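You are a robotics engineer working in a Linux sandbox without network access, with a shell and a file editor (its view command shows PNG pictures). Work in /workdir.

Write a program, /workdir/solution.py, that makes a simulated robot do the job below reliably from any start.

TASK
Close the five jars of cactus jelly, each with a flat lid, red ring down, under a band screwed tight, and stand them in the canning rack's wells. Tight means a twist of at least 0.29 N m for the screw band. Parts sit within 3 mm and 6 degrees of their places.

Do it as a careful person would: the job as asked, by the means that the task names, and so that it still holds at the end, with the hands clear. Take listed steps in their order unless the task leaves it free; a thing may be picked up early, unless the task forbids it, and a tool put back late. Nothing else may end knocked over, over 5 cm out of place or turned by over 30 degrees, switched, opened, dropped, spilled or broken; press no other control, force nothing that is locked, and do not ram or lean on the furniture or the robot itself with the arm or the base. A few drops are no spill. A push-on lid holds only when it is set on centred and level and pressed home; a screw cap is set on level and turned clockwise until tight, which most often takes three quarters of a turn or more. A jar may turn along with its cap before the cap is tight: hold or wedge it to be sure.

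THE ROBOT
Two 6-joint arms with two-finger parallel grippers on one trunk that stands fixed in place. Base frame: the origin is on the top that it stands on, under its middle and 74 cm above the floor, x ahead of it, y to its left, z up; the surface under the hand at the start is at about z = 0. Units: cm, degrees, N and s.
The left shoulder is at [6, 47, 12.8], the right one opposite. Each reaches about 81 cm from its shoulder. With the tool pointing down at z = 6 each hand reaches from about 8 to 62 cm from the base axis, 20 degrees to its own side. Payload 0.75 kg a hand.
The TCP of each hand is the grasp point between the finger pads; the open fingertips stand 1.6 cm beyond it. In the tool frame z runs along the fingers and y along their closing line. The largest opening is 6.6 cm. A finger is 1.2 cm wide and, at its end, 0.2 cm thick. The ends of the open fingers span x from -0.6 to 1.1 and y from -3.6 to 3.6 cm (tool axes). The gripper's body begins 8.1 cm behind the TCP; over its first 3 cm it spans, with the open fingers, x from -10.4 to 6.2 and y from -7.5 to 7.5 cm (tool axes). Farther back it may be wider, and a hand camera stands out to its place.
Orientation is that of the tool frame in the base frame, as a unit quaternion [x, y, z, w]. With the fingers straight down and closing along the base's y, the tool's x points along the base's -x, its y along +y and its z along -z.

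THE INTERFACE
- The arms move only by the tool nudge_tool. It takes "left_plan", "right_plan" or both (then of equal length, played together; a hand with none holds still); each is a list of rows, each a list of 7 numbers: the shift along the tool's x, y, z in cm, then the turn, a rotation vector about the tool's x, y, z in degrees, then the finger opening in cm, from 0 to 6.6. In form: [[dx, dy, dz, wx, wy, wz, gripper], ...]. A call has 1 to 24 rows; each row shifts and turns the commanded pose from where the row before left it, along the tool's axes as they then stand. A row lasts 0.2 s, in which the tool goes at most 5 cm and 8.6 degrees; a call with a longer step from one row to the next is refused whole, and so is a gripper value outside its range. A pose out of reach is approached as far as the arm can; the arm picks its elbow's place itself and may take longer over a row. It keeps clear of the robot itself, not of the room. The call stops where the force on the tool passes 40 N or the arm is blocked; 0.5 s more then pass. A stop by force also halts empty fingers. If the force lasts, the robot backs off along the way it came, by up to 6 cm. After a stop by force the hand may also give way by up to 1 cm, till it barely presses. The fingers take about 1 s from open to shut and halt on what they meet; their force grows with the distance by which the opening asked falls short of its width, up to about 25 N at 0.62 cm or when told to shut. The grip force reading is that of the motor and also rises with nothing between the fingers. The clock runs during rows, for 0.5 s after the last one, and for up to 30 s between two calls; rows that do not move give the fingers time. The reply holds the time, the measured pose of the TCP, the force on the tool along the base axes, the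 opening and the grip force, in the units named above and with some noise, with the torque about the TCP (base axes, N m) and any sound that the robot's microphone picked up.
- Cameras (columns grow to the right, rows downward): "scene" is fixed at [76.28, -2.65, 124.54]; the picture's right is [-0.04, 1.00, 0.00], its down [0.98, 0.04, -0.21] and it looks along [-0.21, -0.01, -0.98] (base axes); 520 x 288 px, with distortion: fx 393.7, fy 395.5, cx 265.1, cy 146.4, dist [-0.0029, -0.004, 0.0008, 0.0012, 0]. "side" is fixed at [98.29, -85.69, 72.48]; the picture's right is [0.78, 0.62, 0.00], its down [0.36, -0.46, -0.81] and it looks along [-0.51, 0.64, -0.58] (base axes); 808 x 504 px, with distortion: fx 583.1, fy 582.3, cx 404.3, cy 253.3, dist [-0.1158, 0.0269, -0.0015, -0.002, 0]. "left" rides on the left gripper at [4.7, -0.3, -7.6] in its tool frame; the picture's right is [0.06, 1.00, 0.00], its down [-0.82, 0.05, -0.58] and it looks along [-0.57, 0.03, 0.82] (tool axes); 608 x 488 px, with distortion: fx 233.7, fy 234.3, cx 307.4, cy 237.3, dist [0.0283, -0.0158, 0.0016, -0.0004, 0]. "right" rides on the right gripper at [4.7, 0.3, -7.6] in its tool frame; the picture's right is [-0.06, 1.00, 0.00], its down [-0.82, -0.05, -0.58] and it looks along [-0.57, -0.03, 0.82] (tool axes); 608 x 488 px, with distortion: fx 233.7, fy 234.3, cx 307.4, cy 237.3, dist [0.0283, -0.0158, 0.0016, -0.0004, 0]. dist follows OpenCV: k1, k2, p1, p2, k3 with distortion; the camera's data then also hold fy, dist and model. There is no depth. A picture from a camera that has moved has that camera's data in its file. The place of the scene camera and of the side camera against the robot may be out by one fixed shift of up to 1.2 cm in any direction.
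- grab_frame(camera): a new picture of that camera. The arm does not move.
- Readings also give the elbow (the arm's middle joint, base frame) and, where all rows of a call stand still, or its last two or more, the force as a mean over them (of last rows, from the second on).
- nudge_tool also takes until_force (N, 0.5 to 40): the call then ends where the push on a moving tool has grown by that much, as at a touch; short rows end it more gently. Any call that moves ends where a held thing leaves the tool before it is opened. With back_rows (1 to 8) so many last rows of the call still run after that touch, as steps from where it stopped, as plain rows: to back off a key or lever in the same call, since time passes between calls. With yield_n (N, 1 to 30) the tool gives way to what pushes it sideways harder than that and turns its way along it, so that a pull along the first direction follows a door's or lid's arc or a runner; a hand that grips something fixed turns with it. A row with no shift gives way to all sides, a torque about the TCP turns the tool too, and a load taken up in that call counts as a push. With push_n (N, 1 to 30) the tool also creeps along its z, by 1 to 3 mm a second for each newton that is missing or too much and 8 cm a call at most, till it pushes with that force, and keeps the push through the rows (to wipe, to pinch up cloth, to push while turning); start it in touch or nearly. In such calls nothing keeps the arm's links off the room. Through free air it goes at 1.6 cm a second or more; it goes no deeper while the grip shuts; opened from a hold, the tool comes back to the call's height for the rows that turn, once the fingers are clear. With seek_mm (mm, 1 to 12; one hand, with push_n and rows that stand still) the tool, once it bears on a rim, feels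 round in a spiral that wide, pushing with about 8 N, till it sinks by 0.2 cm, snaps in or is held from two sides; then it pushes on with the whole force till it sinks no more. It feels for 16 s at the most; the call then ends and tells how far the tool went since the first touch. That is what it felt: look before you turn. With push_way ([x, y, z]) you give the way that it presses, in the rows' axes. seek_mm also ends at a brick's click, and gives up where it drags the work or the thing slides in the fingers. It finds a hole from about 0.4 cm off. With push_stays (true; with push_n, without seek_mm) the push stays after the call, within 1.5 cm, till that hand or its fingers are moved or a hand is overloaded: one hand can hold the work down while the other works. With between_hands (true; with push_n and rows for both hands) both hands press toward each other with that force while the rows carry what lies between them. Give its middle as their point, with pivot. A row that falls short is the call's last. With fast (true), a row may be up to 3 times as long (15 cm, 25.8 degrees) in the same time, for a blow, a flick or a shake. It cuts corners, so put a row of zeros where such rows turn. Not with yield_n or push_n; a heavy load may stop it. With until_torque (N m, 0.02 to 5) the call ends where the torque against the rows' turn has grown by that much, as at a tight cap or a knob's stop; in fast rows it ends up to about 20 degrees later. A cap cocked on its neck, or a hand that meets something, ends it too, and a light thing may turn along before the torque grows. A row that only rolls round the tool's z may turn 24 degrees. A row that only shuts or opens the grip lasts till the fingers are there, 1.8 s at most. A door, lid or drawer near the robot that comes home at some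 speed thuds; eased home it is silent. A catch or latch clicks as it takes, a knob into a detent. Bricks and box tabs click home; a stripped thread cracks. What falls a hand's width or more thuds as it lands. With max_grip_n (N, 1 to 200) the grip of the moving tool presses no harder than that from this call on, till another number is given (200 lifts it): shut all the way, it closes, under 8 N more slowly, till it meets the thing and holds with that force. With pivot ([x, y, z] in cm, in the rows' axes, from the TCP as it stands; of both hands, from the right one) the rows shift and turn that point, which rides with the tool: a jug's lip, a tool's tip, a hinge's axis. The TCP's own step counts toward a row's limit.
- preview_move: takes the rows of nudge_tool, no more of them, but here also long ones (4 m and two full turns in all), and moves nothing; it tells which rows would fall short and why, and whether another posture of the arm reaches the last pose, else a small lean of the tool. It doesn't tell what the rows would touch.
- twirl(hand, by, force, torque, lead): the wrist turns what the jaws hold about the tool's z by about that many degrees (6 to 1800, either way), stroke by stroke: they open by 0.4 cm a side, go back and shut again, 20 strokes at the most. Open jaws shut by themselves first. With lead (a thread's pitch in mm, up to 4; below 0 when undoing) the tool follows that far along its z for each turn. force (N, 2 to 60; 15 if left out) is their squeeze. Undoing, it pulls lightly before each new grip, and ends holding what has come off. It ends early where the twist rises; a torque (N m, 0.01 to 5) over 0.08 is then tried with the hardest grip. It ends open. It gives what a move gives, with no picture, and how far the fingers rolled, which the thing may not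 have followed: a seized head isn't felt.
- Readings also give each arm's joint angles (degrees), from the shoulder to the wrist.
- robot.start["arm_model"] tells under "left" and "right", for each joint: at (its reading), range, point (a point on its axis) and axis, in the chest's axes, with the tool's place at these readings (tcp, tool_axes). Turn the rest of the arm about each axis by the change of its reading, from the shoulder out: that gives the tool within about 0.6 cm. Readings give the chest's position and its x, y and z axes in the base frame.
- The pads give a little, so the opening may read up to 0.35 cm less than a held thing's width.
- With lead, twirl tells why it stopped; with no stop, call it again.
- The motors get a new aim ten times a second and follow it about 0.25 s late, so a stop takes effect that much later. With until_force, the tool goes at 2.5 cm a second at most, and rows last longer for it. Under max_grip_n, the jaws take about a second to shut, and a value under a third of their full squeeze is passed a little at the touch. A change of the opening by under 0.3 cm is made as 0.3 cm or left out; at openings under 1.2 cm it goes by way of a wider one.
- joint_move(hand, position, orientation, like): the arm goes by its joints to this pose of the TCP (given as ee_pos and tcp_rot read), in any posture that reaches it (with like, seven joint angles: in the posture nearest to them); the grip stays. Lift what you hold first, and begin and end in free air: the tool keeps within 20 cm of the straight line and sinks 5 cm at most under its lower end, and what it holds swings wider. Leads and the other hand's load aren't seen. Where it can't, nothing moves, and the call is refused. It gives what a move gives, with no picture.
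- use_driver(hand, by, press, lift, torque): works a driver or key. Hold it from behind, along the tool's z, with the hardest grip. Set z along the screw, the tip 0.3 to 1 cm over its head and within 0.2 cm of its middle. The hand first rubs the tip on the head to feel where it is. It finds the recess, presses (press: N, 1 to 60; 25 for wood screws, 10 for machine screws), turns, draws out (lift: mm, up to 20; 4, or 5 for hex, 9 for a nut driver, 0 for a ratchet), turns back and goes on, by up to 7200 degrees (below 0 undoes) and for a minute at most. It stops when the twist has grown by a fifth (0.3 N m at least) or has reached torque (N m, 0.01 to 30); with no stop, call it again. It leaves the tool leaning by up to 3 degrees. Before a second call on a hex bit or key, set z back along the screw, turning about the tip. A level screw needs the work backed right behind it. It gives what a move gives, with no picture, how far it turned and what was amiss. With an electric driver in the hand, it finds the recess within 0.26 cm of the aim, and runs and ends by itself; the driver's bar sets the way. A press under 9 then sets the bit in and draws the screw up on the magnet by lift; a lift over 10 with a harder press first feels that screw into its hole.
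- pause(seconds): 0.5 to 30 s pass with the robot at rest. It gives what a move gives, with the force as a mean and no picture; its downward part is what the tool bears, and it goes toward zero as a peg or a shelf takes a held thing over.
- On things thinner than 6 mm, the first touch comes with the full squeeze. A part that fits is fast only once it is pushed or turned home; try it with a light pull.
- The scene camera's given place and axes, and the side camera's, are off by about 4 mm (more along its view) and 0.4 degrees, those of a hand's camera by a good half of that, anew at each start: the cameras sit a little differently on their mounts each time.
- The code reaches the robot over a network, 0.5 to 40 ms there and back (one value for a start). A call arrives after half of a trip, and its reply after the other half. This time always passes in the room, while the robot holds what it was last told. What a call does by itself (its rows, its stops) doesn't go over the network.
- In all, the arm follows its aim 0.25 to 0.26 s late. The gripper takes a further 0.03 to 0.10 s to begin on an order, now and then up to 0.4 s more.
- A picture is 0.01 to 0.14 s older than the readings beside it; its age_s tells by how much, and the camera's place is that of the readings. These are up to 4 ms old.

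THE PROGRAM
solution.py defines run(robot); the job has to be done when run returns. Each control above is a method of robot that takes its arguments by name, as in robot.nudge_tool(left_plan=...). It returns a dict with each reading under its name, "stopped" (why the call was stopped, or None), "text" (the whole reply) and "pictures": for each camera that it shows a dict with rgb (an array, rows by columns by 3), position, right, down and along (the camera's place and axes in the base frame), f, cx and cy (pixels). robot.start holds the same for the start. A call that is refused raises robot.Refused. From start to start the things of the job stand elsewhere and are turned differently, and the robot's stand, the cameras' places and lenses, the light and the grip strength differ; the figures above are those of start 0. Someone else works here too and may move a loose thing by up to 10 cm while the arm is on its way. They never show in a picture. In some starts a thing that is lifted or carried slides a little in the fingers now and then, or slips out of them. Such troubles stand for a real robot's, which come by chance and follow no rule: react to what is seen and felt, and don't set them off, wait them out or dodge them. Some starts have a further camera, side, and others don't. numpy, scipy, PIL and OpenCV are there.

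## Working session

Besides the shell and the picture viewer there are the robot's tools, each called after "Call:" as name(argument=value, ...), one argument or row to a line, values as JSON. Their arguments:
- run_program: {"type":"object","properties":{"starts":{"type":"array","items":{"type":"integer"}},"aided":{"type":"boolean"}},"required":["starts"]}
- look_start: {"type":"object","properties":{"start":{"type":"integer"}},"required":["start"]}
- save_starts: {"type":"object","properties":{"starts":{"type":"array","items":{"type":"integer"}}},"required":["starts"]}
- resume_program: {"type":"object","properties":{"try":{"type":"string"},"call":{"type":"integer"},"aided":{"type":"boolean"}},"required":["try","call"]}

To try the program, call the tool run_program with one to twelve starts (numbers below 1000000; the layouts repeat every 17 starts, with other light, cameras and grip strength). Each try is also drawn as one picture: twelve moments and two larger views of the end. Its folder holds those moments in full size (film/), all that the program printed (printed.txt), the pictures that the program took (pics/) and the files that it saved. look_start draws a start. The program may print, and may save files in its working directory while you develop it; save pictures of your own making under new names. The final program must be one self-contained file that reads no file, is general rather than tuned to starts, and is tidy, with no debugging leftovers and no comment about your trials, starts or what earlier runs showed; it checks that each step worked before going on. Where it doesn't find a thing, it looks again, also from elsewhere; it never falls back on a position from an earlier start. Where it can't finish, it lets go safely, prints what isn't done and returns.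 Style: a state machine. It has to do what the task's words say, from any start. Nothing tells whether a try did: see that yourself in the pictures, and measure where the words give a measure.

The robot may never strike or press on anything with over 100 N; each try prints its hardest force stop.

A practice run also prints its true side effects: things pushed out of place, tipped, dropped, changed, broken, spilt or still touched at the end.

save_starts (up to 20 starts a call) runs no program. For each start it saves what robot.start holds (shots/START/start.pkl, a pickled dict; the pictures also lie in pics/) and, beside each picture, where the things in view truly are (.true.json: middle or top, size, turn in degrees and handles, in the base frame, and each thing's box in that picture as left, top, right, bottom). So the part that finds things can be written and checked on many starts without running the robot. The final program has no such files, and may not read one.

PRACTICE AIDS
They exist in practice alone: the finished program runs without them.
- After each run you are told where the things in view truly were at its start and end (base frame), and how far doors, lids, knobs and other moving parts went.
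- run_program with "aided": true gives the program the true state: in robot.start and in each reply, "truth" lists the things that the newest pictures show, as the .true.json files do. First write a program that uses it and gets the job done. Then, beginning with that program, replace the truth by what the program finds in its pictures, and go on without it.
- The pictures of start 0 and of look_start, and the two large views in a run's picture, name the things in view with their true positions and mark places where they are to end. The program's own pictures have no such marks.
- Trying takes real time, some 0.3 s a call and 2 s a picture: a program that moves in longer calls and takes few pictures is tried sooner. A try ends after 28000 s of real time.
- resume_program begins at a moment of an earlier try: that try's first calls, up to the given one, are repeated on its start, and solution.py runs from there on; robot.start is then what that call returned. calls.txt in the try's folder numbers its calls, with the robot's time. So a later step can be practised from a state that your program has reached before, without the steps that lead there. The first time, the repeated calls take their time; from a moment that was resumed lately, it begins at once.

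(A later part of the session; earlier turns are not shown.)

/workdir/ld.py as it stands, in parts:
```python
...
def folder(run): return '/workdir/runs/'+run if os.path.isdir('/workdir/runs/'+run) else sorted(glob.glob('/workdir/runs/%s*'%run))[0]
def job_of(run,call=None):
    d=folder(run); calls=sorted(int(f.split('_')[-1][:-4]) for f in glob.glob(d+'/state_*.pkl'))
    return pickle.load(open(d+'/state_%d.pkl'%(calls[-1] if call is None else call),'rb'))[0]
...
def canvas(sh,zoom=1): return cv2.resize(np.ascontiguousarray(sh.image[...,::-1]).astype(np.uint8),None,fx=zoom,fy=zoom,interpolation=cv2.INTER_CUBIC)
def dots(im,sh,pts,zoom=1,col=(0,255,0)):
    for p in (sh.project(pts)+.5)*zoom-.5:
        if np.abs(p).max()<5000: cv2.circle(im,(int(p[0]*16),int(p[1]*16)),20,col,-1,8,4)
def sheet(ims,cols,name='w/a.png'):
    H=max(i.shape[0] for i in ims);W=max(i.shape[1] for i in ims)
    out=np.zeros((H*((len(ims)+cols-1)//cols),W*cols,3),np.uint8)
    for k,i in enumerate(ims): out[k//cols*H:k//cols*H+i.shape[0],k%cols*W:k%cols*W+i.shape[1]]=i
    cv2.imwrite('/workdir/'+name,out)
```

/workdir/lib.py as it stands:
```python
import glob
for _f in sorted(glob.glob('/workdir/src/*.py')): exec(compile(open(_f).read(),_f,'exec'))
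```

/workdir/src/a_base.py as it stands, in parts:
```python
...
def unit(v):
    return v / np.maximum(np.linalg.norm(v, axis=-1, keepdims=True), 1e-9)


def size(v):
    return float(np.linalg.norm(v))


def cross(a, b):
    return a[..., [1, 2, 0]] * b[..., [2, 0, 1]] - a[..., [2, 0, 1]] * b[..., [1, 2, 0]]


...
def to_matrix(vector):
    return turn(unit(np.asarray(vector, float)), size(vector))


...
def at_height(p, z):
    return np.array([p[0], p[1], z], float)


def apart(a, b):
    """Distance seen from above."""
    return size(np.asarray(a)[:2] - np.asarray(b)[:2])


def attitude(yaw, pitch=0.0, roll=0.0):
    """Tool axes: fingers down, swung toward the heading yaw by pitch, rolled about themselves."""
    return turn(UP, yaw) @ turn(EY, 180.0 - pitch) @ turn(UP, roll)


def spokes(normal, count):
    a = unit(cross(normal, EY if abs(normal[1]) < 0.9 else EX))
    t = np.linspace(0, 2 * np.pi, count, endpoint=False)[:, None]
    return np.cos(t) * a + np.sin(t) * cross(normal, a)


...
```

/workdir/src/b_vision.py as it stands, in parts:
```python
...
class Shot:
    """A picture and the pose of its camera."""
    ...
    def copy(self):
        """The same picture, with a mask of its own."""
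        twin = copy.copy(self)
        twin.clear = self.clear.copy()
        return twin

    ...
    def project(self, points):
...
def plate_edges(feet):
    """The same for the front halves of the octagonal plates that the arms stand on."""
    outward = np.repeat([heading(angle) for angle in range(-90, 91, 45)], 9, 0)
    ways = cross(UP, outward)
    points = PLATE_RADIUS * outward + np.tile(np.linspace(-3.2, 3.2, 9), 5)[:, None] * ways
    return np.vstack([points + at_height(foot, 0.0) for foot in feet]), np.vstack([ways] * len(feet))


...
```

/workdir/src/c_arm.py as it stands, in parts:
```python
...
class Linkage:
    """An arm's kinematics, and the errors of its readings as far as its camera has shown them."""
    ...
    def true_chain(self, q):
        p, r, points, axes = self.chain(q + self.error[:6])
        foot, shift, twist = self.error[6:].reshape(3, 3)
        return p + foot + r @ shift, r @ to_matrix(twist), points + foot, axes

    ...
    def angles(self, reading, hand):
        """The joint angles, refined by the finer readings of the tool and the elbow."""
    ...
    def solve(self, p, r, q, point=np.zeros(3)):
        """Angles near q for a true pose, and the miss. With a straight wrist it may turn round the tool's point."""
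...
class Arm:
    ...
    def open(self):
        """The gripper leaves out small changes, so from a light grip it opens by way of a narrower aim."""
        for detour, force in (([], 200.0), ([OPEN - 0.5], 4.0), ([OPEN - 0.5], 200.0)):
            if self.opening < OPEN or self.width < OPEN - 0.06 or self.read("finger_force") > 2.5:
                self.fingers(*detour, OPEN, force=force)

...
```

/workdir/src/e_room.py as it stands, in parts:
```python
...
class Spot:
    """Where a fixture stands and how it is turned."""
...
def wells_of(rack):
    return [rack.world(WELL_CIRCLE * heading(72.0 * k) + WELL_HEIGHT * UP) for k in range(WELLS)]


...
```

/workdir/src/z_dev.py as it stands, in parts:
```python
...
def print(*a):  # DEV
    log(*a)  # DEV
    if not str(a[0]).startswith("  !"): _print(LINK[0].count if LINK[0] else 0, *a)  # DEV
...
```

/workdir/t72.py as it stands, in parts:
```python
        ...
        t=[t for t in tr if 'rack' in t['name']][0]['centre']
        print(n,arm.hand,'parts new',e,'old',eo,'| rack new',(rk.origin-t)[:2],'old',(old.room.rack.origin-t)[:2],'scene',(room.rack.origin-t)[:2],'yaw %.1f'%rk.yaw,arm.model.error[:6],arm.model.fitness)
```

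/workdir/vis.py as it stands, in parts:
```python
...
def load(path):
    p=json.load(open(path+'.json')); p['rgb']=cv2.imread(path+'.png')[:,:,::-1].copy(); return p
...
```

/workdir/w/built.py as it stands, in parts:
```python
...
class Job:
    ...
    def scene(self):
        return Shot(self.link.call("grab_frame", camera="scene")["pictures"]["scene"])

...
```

```bash
cd /workdir && cat > t73.py <<'E'
from ld import *
import lib,sys
def truth(n):
    tr=json.load(open(glob.glob('shots/%d/pics/*scene.true.json'%n)[0])); return tr['things'] if isinstance(tr,dict) else tr
def chain(m,q,x):
    p,r,points,axes=m.chain(q+x[:6])
    foot,shift,twist,wr,ln=x[6:9],x[9:12],x[12:15],x[15:17],x[17:19]
    p=p+foot+r@shift+wr[0]*cross(axes[4],axes[5])+wr[1]*axes[4]+ln[0]*unit(points[2]-points[1])+ln[1]*unit(points[4]-points[2])
    return p,r@to_matrix(twist)
for n in map(int,sys.argv[1:]):
    run='086_start%d'%n; calls=sorted(int(f.split('_')[-1][:-4]) for f in glob.glob(folder(run)+'/state_*.pkl'))
    job=job_of(run,calls[1]); tr=truth(n); t=[t for t in tr if 'rack' in t['name']][0]
    wells=wells_of(Spot(*t['centre'][:2],t['yaw']+18))
    for arm in job.arms:
        m=arm.model; data=[]
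        for q,key,h,eye,c,nrm in m.sightings:
            p,r=m.true_chain(np.array(q))[:2]; at=p+r@c
            cand=wells if key[0]=='well' else [at_height(u['centre'],h) for u in tr if u['name']==NAMES[key[0]]]
            w=min(cand,key=lambda w:apart(w,at))
            if apart(w,at)<2.8: data.append((np.array(q),eye,c,nrm,w))
        def res(x,spread):
            ch={}
            out=[]
            for q,eye,c,nrm,w in data:
                k=q.tobytes()
                if k not in ch: ch[k]=chain(m,q,x)
                p,r=ch[k]; s=r@(c-eye); far=max(size(s),15)
                W=np.vstack([spokes(unit(s),4)[:2]/np.hypot(0.0025*far,0.03),unit(s)/(0.0007*far**2)])
                out+=[W@(p+r@c-w),(r@nrm)[:2]/0.05]
            return np.r_[np.concatenate(out),x/spread]
        base=np.r_[1.5,1,1,3,3,3,.01,.01,.5,.3,.3,.3,.4,.4,.4,.01,.01,.01,.01]
        for name,idx in (('none',[]),('foot',[6,7]),('wrist',[15,16]),('len',[17,18]),('tool',[9,10,11,12,13,14]),('q12',[1,2])):
            sp=base.copy(); sp[idx]=3.0
            f=least_squares(res,np.r_[m.error,np.zeros(4)],args=(sp,),loss='soft_l1',f_scale=1.5)
            print(n,arm.hand,'%-5s %5.1f'%(name,f.cost),f.x[:6],f.x[idx], len(data))
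E
(OMP_NUM_THREADS=1 python -u t73.py 13 4 > w/o1.txt 2>&1 &  OMP_NUM_THREADS=1 python -u t73.py 7 1 > w/o2.txt 2>&1; wait); cat w/o1.txt w/o2.txt
```

```text
13 left none  154.8 [ 0.83  1.34 -1.23 -3.1   1.89 -0.52] [] 46
13 left foot   97.4 [ 1.17  0.    0.26 -3.35  2.3   0.03] [ 1.07 -0.44] 46
13 left wrist 144.3 [ 0.65  1.29 -0.87 -3.45  2.19 -0.62] [ 0.49 -0.37] 46
13 left len   136.0 [ 0.79  0.64 -1.08 -3.06  2.78 -0.56] [0.17 0.56] 46
13 left tool  153.4 [ 0.84  1.36 -1.2  -3.11  1.86 -0.26] [-0.01  0.32  0.4   0.27  0.11  0.26] 46
13 left q12   153.5 [ 0.83  1.35 -1.3  -3.1   1.96 -0.52] [ 1.35 -1.3 ] 46
13 right none  134.6 [-1.89  2.44 -1.05  2.78  3.01 -3.05] [] 34
13 right foot   23.2 [-0.84  0.02 -0.01  1.86  4.7  -1.6 ] [1.69 0.19] 34
13 right wrist 123.7 [-1.95  2.29 -1.44  2.73  4.99 -2.97] [-1.11  0.11] 34
13 right len   116.8 [-1.87  1.1  -0.28  2.77  3.72 -3.07] [0.17 0.75] 34
13 right tool  131.1 [-1.88  2.51 -0.64  2.76  2.65 -1.55] [ 0.11 -0.09  0.95 -0.61 -0.09 -1.55] 34
13 right q12   132.3 [-1.89  2.5  -1.33  2.79  3.24 -3.04] [ 2.5  -1.33] 34
4 left none   61.1 [-0.36 -0.33  0.51  1.04 -0.45 -4.14] [] 50
4 left foot   51.4 [-0.32 -0.12  0.29  1.27 -0.56 -4.21] [-0.11  0.29] 50
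4 left wrist  56.9 [-0.22 -0.4   0.44  1.21 -0.17 -4.09] [0.15 0.23] 50
4 left len    55.9 [-0.35 -0.28  0.56  1.03 -0.6  -4.1 ] [-0.38  0.04] 50
4 left tool   59.9 [-0.36 -0.35  0.48  1.04 -0.42 -2.1 ] [-0.2  -0.02 -0.38  0.01  0.02  2.1 ] 50
4 left q12    60.9 [-0.36 -0.34  0.53  1.04 -0.47 -4.14] [-0.34  0.53] 50
4 right none   61.9 [ 0.57  1.58 -1.3  -3.01  2.38  0.72] [] 29
4 right foot   13.6 [ 1.27  0.02  0.2  -3.76  2.7   1.4 ] [0.95 0.21] 29
4 right wrist  53.1 [ 0.05  1.83 -1.73 -3.4   2.07  0.3 ] [0.44 0.64] 29
4 right len    58.4 [ 0.6   0.84 -0.56 -3.05  2.33  0.75] [0.16 0.29] 29
4 right tool   60.9 [ 0.57  1.59 -1.39 -3.02  2.45  0.37] [-0.3   0.05 -0.22 -0.33  0.23  0.37] 29
4 right q12    60.3 [ 0.57  1.65 -1.45 -3.02  2.5   0.71] [ 1.65 -1.45] 29
7 left none   84.1 [-0.82 -0.02 -0.21  2.1   0.24 -0.63] [] 59
7 left foot   67.2 [-0.55 -0.48  0.51  2.06  0.23 -0.37] [ 0.5  -0.03] 59
7 left wrist  78.8 [-0.81 -0.11 -0.29  2.13  0.82 -0.63] [0.35 0.02] 59
7 left len    76.3 [-0.83 -0.23 -0.21  2.11  0.71 -0.64] [-0.08  0.32] 59
7 left tool   83.9 [-0.82 -0.01 -0.21  2.1   0.23 -0.32] [ 0.09  0.05  0.15 -0.07 -0.06  0.32] 59
7 left q12    84.1 [-0.82 -0.02 -0.22  2.1   0.24 -0.63] [-0.02 -0.22] 59
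7 right none   84.3 [ 0.11  2.18 -1.76 -1.72  2.48  4.59] [] 32
7 right foot   20.4 [ 0.86  0.23 -0.22 -2.59  2.89  5.32] [1.04 0.19] 32
7 right wrist  82.1 [-0.04  2.48 -2.06 -1.79  2.1   4.46] [0.4  0.17] 32
7 right len    80.3 [ 0.13  1.24 -0.93 -1.74  2.41  4.6 ] [-0.05  0.37] 32
7 right tool   83.7 [ 0.11  2.2  -1.72 -1.71  2.45  2.32] [ 0.16  0.03  0.12  0.09 -0.25  2.32] 32
7 right q12    81.7 [ 0.11  2.27 -1.93 -1.72  2.61  4.58] [ 2.27 -1.93] 32
1 left none  131.8 [ 1.58 -0.36  0.86 -2.82 -1.93  0.2 ] [] 54
1 left foot  102.6 [ 1.04  0.35 -0.18 -3.08 -1.9  -0.22] [-0.8  -0.33] 54
1 left wrist 129.8 [ 1.54 -0.3   0.96 -2.91 -2.33  0.19] [-0.2  -0.09] 54
1 left len   129.0 [ 1.58 -0.29  0.78 -2.83 -2.07  0.2 ] [ 0.2 -0.2] 54
1 left tool  131.6 [ 1.58 -0.36  0.86 -2.82 -1.93  0.1 ] [-0.02  0.05 -0.04 -0.18 -0.17 -0.1 ] 54
1 left q12   131.4 [ 1.58 -0.36  0.88 -2.82 -1.95  0.2 ] [-0.36  0.88] 54
1 right none   87.3 [-0.01  1.16 -0.33 -0.82  0.81 -1.51] [] 39
1 right foot   67.2 [ 0.43  0.16  0.17 -1.12  1.28 -1.07] [ 0.57 -0.07] 39
1 right wrist  87.2 [ 0.02  1.16 -0.33 -0.8   0.76 -1.48] [ 0.04 -0.03] 39
1 right len    86.2 [-0.    0.91 -0.04 -0.83  0.78 -1.5 ] [0.1 0.1] 39
1 right tool   86.2 [-0.01  1.17 -0.31 -0.83  0.8  -0.77] [ 0.1  -0.03  0.05 -0.44 -0.49 -0.76] 39
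1 right q12    86.7 [-0.01  1.18 -0.38 -0.82  0.85 -1.51] [ 1.18 -0.38] 39
```

```bash
cd /workdir && cat > t74.py <<'E'
from ld import *
import lib,sys
def pic(f):
    j=json.load(open(f[:-4]+'.json')); j['rgb']=cv2.imread(f)[...,::-1]; return j
ims=[]
for n in (13,9,1):
    s=pickle.load(open('shots/%d/start.pkl'%n,'rb'))
    print(n,s['chest position'],[s['arm_model'][h]['point'][:2] for h in ('left','right')])
    run='086_start%d'%n; calls=sorted(int(f.split('_')[-1][:-4]) for f in glob.glob(folder(run)+'/state_*.pkl'))
    job=job_of(run,0); sh=Shot(s['pictures']['scene']); job.room.fit(sh,[a.shoulder for a in job.arms])
    im=canvas(sh,5)
    for arm in job.arms:
        q=arm.model.angles(s,arm.hand); p,r,pts,ax=arm.model.chain(q)
        dots(im,sh,plate_edges([arm.shoulder])[0],5)
        for k in (1,2,3,4): dots(im,sh,pts[k]+np.linspace(-5,5,11)[:,None]*ax[k],5,(0,0,255))
        dots(im,sh,p+PALM[:len(box((-2.5, 2.5), (-7.5, 7.5), (-8.1, -11.1)))]@r.T,5,(255,255,0))
    ims.append(im[:800,:1100])
sheet(ims[:2],2)
E
python t74.py
```

```text
13 [-0.0, 0.0, 12.81] [[[6.0, 47.0, -4.8], [6.0, 47.0, 0.0]], [[6.0, -47.0, -4.8], [6.0, -47.0, 0.0]]]
9 [0.0, 0.01, 12.8] [[[6.0, 47.0, -4.8], [6.0, 47.0, 0.0]], [[6.0, -47.0, -4.8], [6.0, -47.0, 0.0]]]
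1 [-0.01, 0.0, 12.8] [[[6.0, 47.0, -4.8], [6.0, 47.0, 0.0]], [[6.0, -47.0, -4.8], [6.0, -47.0, 0.0]]]
```

View /workdir/w/a.png

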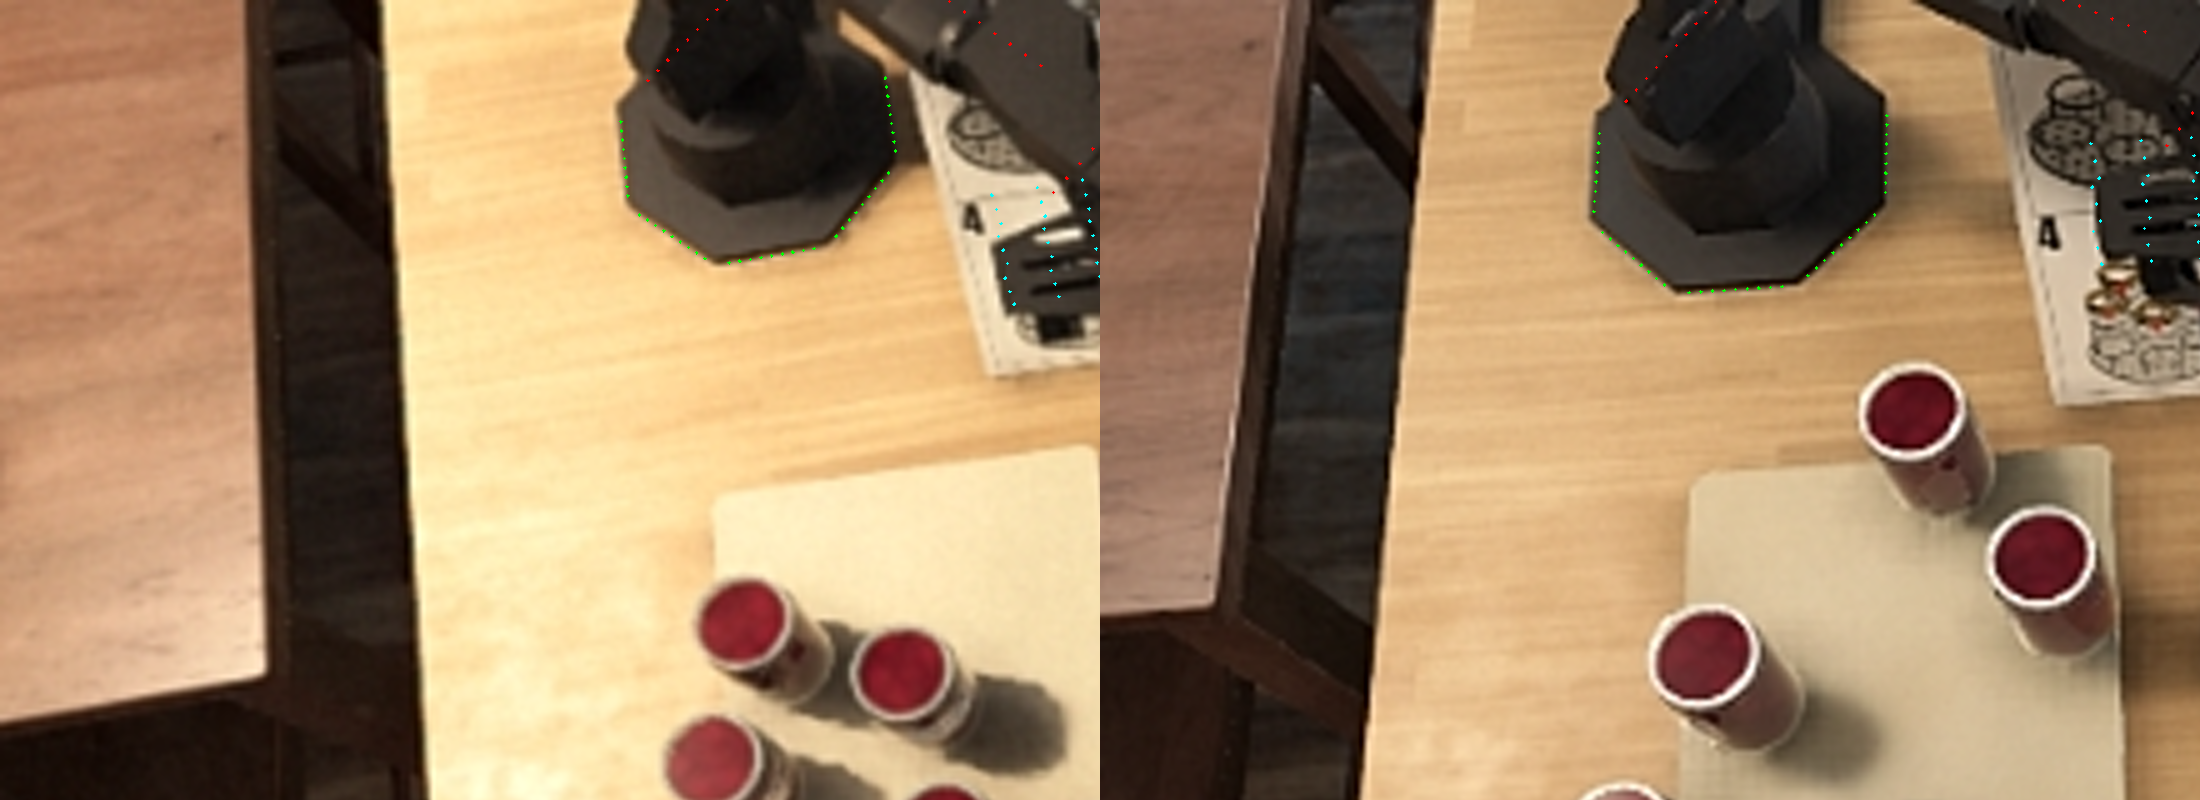

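```bash
cd /workdir && cat > t75.py <<'E'
from ld import *
for run in ('086_start13','086_start4'):
  for f in sorted(glob.glob(folder(run)+'/state_*.pkl'),key=lambda f:int(f.split('_')[-1][:-4]))[:9:2]:
    job=pickle.load(open(f,'rb'))[0]; rd=job.link.reading
    for arm in job.arms[1:]:
        rough=np.array(rd[arm.hand+'_joint angles'])[JOINTS]; p,r,pts,ax=arm.model.chain(rough)
        print(run,f.split('_')[-1],arm.hand,rough,'dq',arm.model.angles(rd,arm.hand)-rough,'dp',rd[arm.hand+'_ee_pos']-p,'de',rd[arm.hand+'_elbow']-pts[2])
for n in (13,9,4):
    s=pickle.load(open('shots/%d/start.pkl'%n,'rb')); m=Linkage(s,'right'); q=np.array([0,0,90,0,90,0.]); p,r,pts,ax=m.chain(q); print(n,p,pts.ravel())
E
python t75.py
```

```text
086_start13 0.pkl right [41.9 11.8 78.2  0.  91.2 41.5] dq [-0.02 -0.02  0.02  0.01  0.05 -0.01] dp [-0.02 -0.04  0.  ] de [0.03 0.01 0.05]
086_start13 61.pkl right [ -0.2 -21.3 108.5  -1.3  73.1   1. ] dq [-0.    0.06  0.01 -0.01 -0.05 -0.02] dp [ 0.03 -0.01 -0.04] de [ 0.05 -0.02 -0.02]
086_start13 86.pkl right [ 15.3  32.7  70.7  13.2  26.7 -19.6] dq [-0.01  0.06  0.01 -0.01 -0.    0.02] dp [-0.01 -0.02 -0.08] de [ 0.05  0.   -0.04]
086_start13 109.pkl right [44.9 10.1 76.3 -2.7 78.8  2.7] dq [-0.04 -0.    0.02 -0.    0.04 -0.02] dp [ 0.   -0.03 -0.01] de [ 0.05 -0.06  0.  ]
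086_start13 137.pkl right [60.6 36.9 58.1 -2.5 40.4  1.9] dq [-0.01 -0.03  0.    0.01  0.   -0.03] dp [ 0.   -0.02  0.03] de [ 0.02 -0.03 -0.02]
086_start4 0.pkl right [ 60.3  13.5  65.3   0.1 102.3  59.8] dq [-0.03  0.05  0.02  0.01 -0.04  0.05] dp [ 0.02  0.02 -0.05] de [ 0.08 -0.    0.03]
086_start4 65.pkl right [ -0.8 -20.7 107.    3.8  76.4  -2.3] dq [-0.01  0.03 -0.    0.    0.02 -0.02] dp [-0.   -0.   -0.01] de [0.02 0.05 0.03]
086_start4 95.pkl right [ 21.2   4.8 112.    2.5  20.4  -0.4] dq [ 0.03  0.03 -0.05 -0.01  0.02 -0.03] dp [0.01 0.02 0.02] de [ 0.03  0.08 -0.02]
086_start4 110.pkl right [ -1.4 -21.  108.7   5.   75.5  -2.8] dq [ 0.02 -0.03  0.    0.01 -0.07  0.01] dp [0.03 0.02 0.01] de [-0.03 -0.02 -0.05]
086_start4 141.pkl right [ -1.5 -21.2 108.8   5.   75.6  -2.7] dq [ 0.04 -0.02  0.01  0.   -0.06 -0.02] dp [0.01 0.03 0.  ] de [-0.01 -0.01 -0.03]
13 [ 41.95 -47.01  22.83] [  5.99 -47.     8.01   5.99 -47.    12.81  11.94 -47.    42.82  31.94 -47.01  42.81  41.95 -47.01  42.81  41.94 -47.01  32.34]
9 [ 41.96 -46.99  22.82] [  6.   -46.99   8.     6.   -46.99  12.8   11.95 -46.99  42.81  31.96 -46.99  42.81  41.95 -46.99  42.8   41.95 -46.99  32.32]
4 [ 41.96 -47.    22.84] [  6.   -47.01   8.01   6.   -47.01  12.81  11.96 -47.01  42.81  31.95 -47.01  42.81  41.95 -47.01  42.81  41.95 -47.01  32.34]
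```

```bash
cd /workdir && cat > t74.py <<'E'
from ld import *
import lib,sys
def pic(f):
    j=json.load(open(f[:-4]+'.json')); j['rgb']=cv2.imread(f)[...,::-1]; return j
ims=[]
for n in (13,4,9,3):
    run='086_start%d'%n; calls=sorted(int(f.split('_')[-1][:-4]) for f in glob.glob(folder(run)+'/state_*.pkl'))
    job=job_of(run,calls[1]); sh=Shot(pic(sorted(glob.glob('runs/%s/pics/*scene.png'%run))[-1])); job.room.fit(sh,[a.shoulder for a in job.arms])
    sh.image=255*(sh.image/255)**0.5
    im=canvas(sh,6); arm=job.right
    q=arm.model.solve(at_height(arm.shoulder, 24.0) + 30.0 * EX-attitude(0,15)@PAD,attitude(0,15),np.array([0,-20,108,0,75,0.]))[0]
    p,r,pts,ax=arm.model.chain(q)
    for k in (2,4): dots(im,sh,pts[k]+np.linspace(-5,5,11)[:,None]*ax[k],6,(0,0,255))
    dots(im,sh,np.linspace(pts[2],pts[4],31),6,(0,0,255))
    c=(sh.project(pts[4])*6).astype(int); print(c)
    x0=max(c[0]-250,0); y0=max(c[1]-300,0)
    ims.append(im[y0:y0+800,x0:x0+500])
sheet(ims,4)
E
python t74.py
```

```text
[613  52]
[640 761]
[355  34]
[442 320]
```

View /workdir/w/a.png

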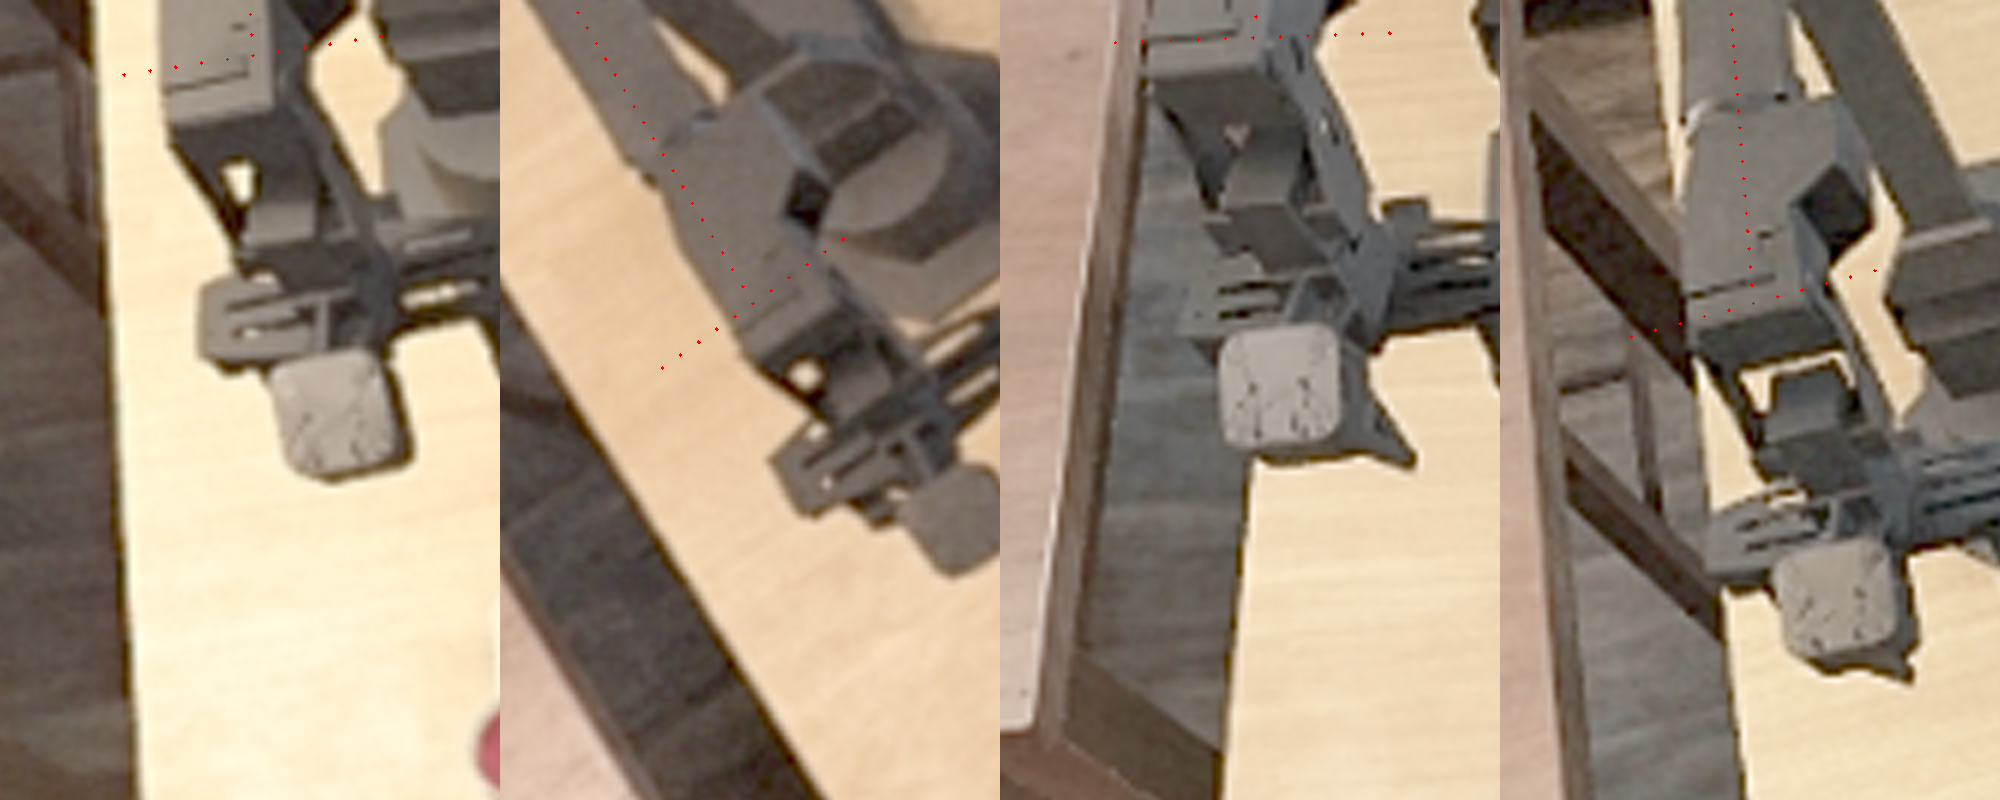

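```bash
cd /workdir && sed -i 's/^ERROR_SPREAD = .*/ERROR_SPREAD = np.array([1.5, 0.6, 0.6, 3.0, 3.0, 3.0, 1.0, 0.4, 0.5, 0.3, 0.3, 0.3, 0.4, 0.4, 0.4])/' src/c_arm.py && sed -i "s/arm.model.error\[:6\],arm.model.fitness/arm.model.error[:9]/" t72.py && (OMP_NUM_THREADS=1 python -u t72.py 0 1 2 3 4 5 > w/o1.txt 2>&1 &  OMP_NUM_THREADS=1 python -u t72.py 7 8 9 13 15 16 > w/o2.txt 2>&1; wait); cat w/o1.txt w/o2.txt | sed 's/ old \[[^]]*\]//g'
```

```text
0 left parts new [ 0.06 -0.08] | rack new [ 0.01 -0.15] scene [ 0.  -0.2] yaw -33.9 [ 0.18  0.67 -0.05 -0.05 -0.3  -0.03  0.16 -0.08  0.73]
0 right parts new [-0.08 -0.28] | rack new [-0.01 -0.24] scene [ 0.  -0.2] yaw -33.9 [ 0.66  0.22 -0.21 -2.45 -0.64  2.58 -0.28  0.07  0.05]
1 left parts new [ 0.15 -0.1 ] | rack new [ 0.37 -0.03] scene [ 0.35 -0.2 ] yaw -36.1 [ 1.02  0.05  0.19 -2.95 -1.89 -0.62 -0.36 -0.41  0.17]
1 right parts new [-0.   -0.12] | rack new [ 0.32 -0.26] scene [ 0.35 -0.2 ] yaw 35.4 [-0.2   0.14  0.01 -1.03  1.5  -1.03  0.55  0.19  0.16]
2 left parts new [ 0.13 -0.03] | rack new [0.21 0.05] scene [0.25 0.  ] yaw -33.4 [ 0.64  0.44 -0.17 -1.31  1.65 -0.79  0.79 -0.14  0.09]
2 right parts new [0.17 0.1 ] | rack new [0.24 0.06] scene [0.25 0.  ] yaw -32.8 [-0.58 -0.14  0.07  1.78 -0.39  1.57  0.18 -0.17  0.12]
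3 left parts new [0.31 0.09] | rack new [0.31 0.19] scene [0.3  0.15] yaw 21.3 [ 1.03  0.31 -0.1  -3.01 -1.28 -0.97 -0.32 -0.12  0.24]
3 right parts new [0.28 0.11] | rack new [0.26 0.14] scene [0.3  0.15] yaw 21.8 [ 0.84  0.17 -0.37 -2.2  -0.    3.77  0.27  0.05  0.03]
4 left parts new [-0.24  0.15] | rack new [-0.    0.05] scene [-0.05  0.1 ] yaw 35.6 [-0.7  -0.15  0.2   1.25 -0.44 -4.27 -0.52  0.13 -0.01]
4 right parts new [-0.1  -0.05] | rack new [-0.09  0.01] scene [-0.05  0.1 ] yaw 35.0 [ 1.2   0.04  0.16 -3.74  2.8   1.53  0.86  0.3   0.  ]
5 left parts new [0.24 0.51] | rack new [0.3  0.46] scene [0.35 0.55] yaw 33.7 [-0.21  0.42 -0.11  0.34  0.06 -1.26  0.25  0.19  0.5 ]
5 right parts new [0.59 0.36] | rack new [0.31 0.5 ] scene [0.35 0.55] yaw 33.7 [ 0.05  0.02  0.11  0.75  0.42 -3.23  0.79  0.18  0.12]
7 left parts new [ 0.41 -0.53] | rack new [ 0.02 -0.43] scene [ 0.05 -0.55] yaw 30.1 [-0.43 -0.02 -0.11  2.09  0.36 -0.17  0.64 -0.33  0.16]
7 right parts new [-0.39 -0.66] | rack new [ 0.04 -0.62] scene [ 0.05 -0.55] yaw 29.3 [ 0.1   0.13 -0.24 -2.6   2.92  5.03  0.59  0.14 -0.01]
8 left parts new [-0.37  0.19] | rack new [-0.06  0.08] scene [-0.1   0.15] yaw 33.5 [-1.12  0.1  -0.1   2.17 -1.01 -0.34 -0.79  0.22  0.14]
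8 right parts new [-0.11 -0.12] | rack new [-0.09  0.06] scene [-0.1   0.15] yaw 33.1 [ 1.72 -0.01  0.43 -4.82 -1.31 -1.76 -0.25  0.25 -0.07]
9 left parts new [0.15 0.33] | rack new [0.78 0.29] scene [0.8 0.2] yaw -34.4 [ 0.11  0.37  0.07 -2.08  0.23 -0.28  0.25 -0.28  0.28]
9 right parts new [0.69 0.26] | rack new [0.77 0.25] scene [0.8 0.2] yaw -34.6 [-1.   -0.54  0.18  3.51 -0.45 -1.83  0.56 -0.14 -0.09]
13 left parts new [-0.14  0.22] | rack new [-0.05  0.3 ] scene [0.   0.15] yaw -18.3 [ 0.84  0.44 -0.11 -3.25  2.39  0.06  0.73 -0.43  0.42]
13 right parts new [0.16 0.28] | rack new [-0.15  0.17] scene [0.   0.15] yaw -18.1 [-0.46  0.28  0.    1.89  4.61 -1.83  1.85  0.1   0.28]
15 left parts new [-0.39  0.66] | rack new [0.23 0.5 ] scene [0.25 0.7 ] yaw -34.4 [-1.03  0.03 -0.06  1.44  0.55  0.07 -0.57  0.39  0.13]
15 right parts new [0.5 0.7] | rack new [0.22 0.66] scene [0.25 0.7 ] yaw -34.6 [-0.02  0.    0.12  1.63  0.23 -4.58  0.7   0.12 -0.06]
16 left parts new [ 0.9  -0.34] | rack new [ 0.37 -0.03] scene [ 0.4 -0.1] yaw -34.6 [ 0.65  0.23 -0.51 -0.12 -1.26 -0.24  0.59 -0.17  0.29]
16 right parts new [ 0.3  -0.02] | rack new [ 0.36 -0.04] scene [ 0.4 -0.1] yaw -34.5 [-1.28  0.05 -0.42  3.38  1.42  0.5   0.77 -0.15  0.06]
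```

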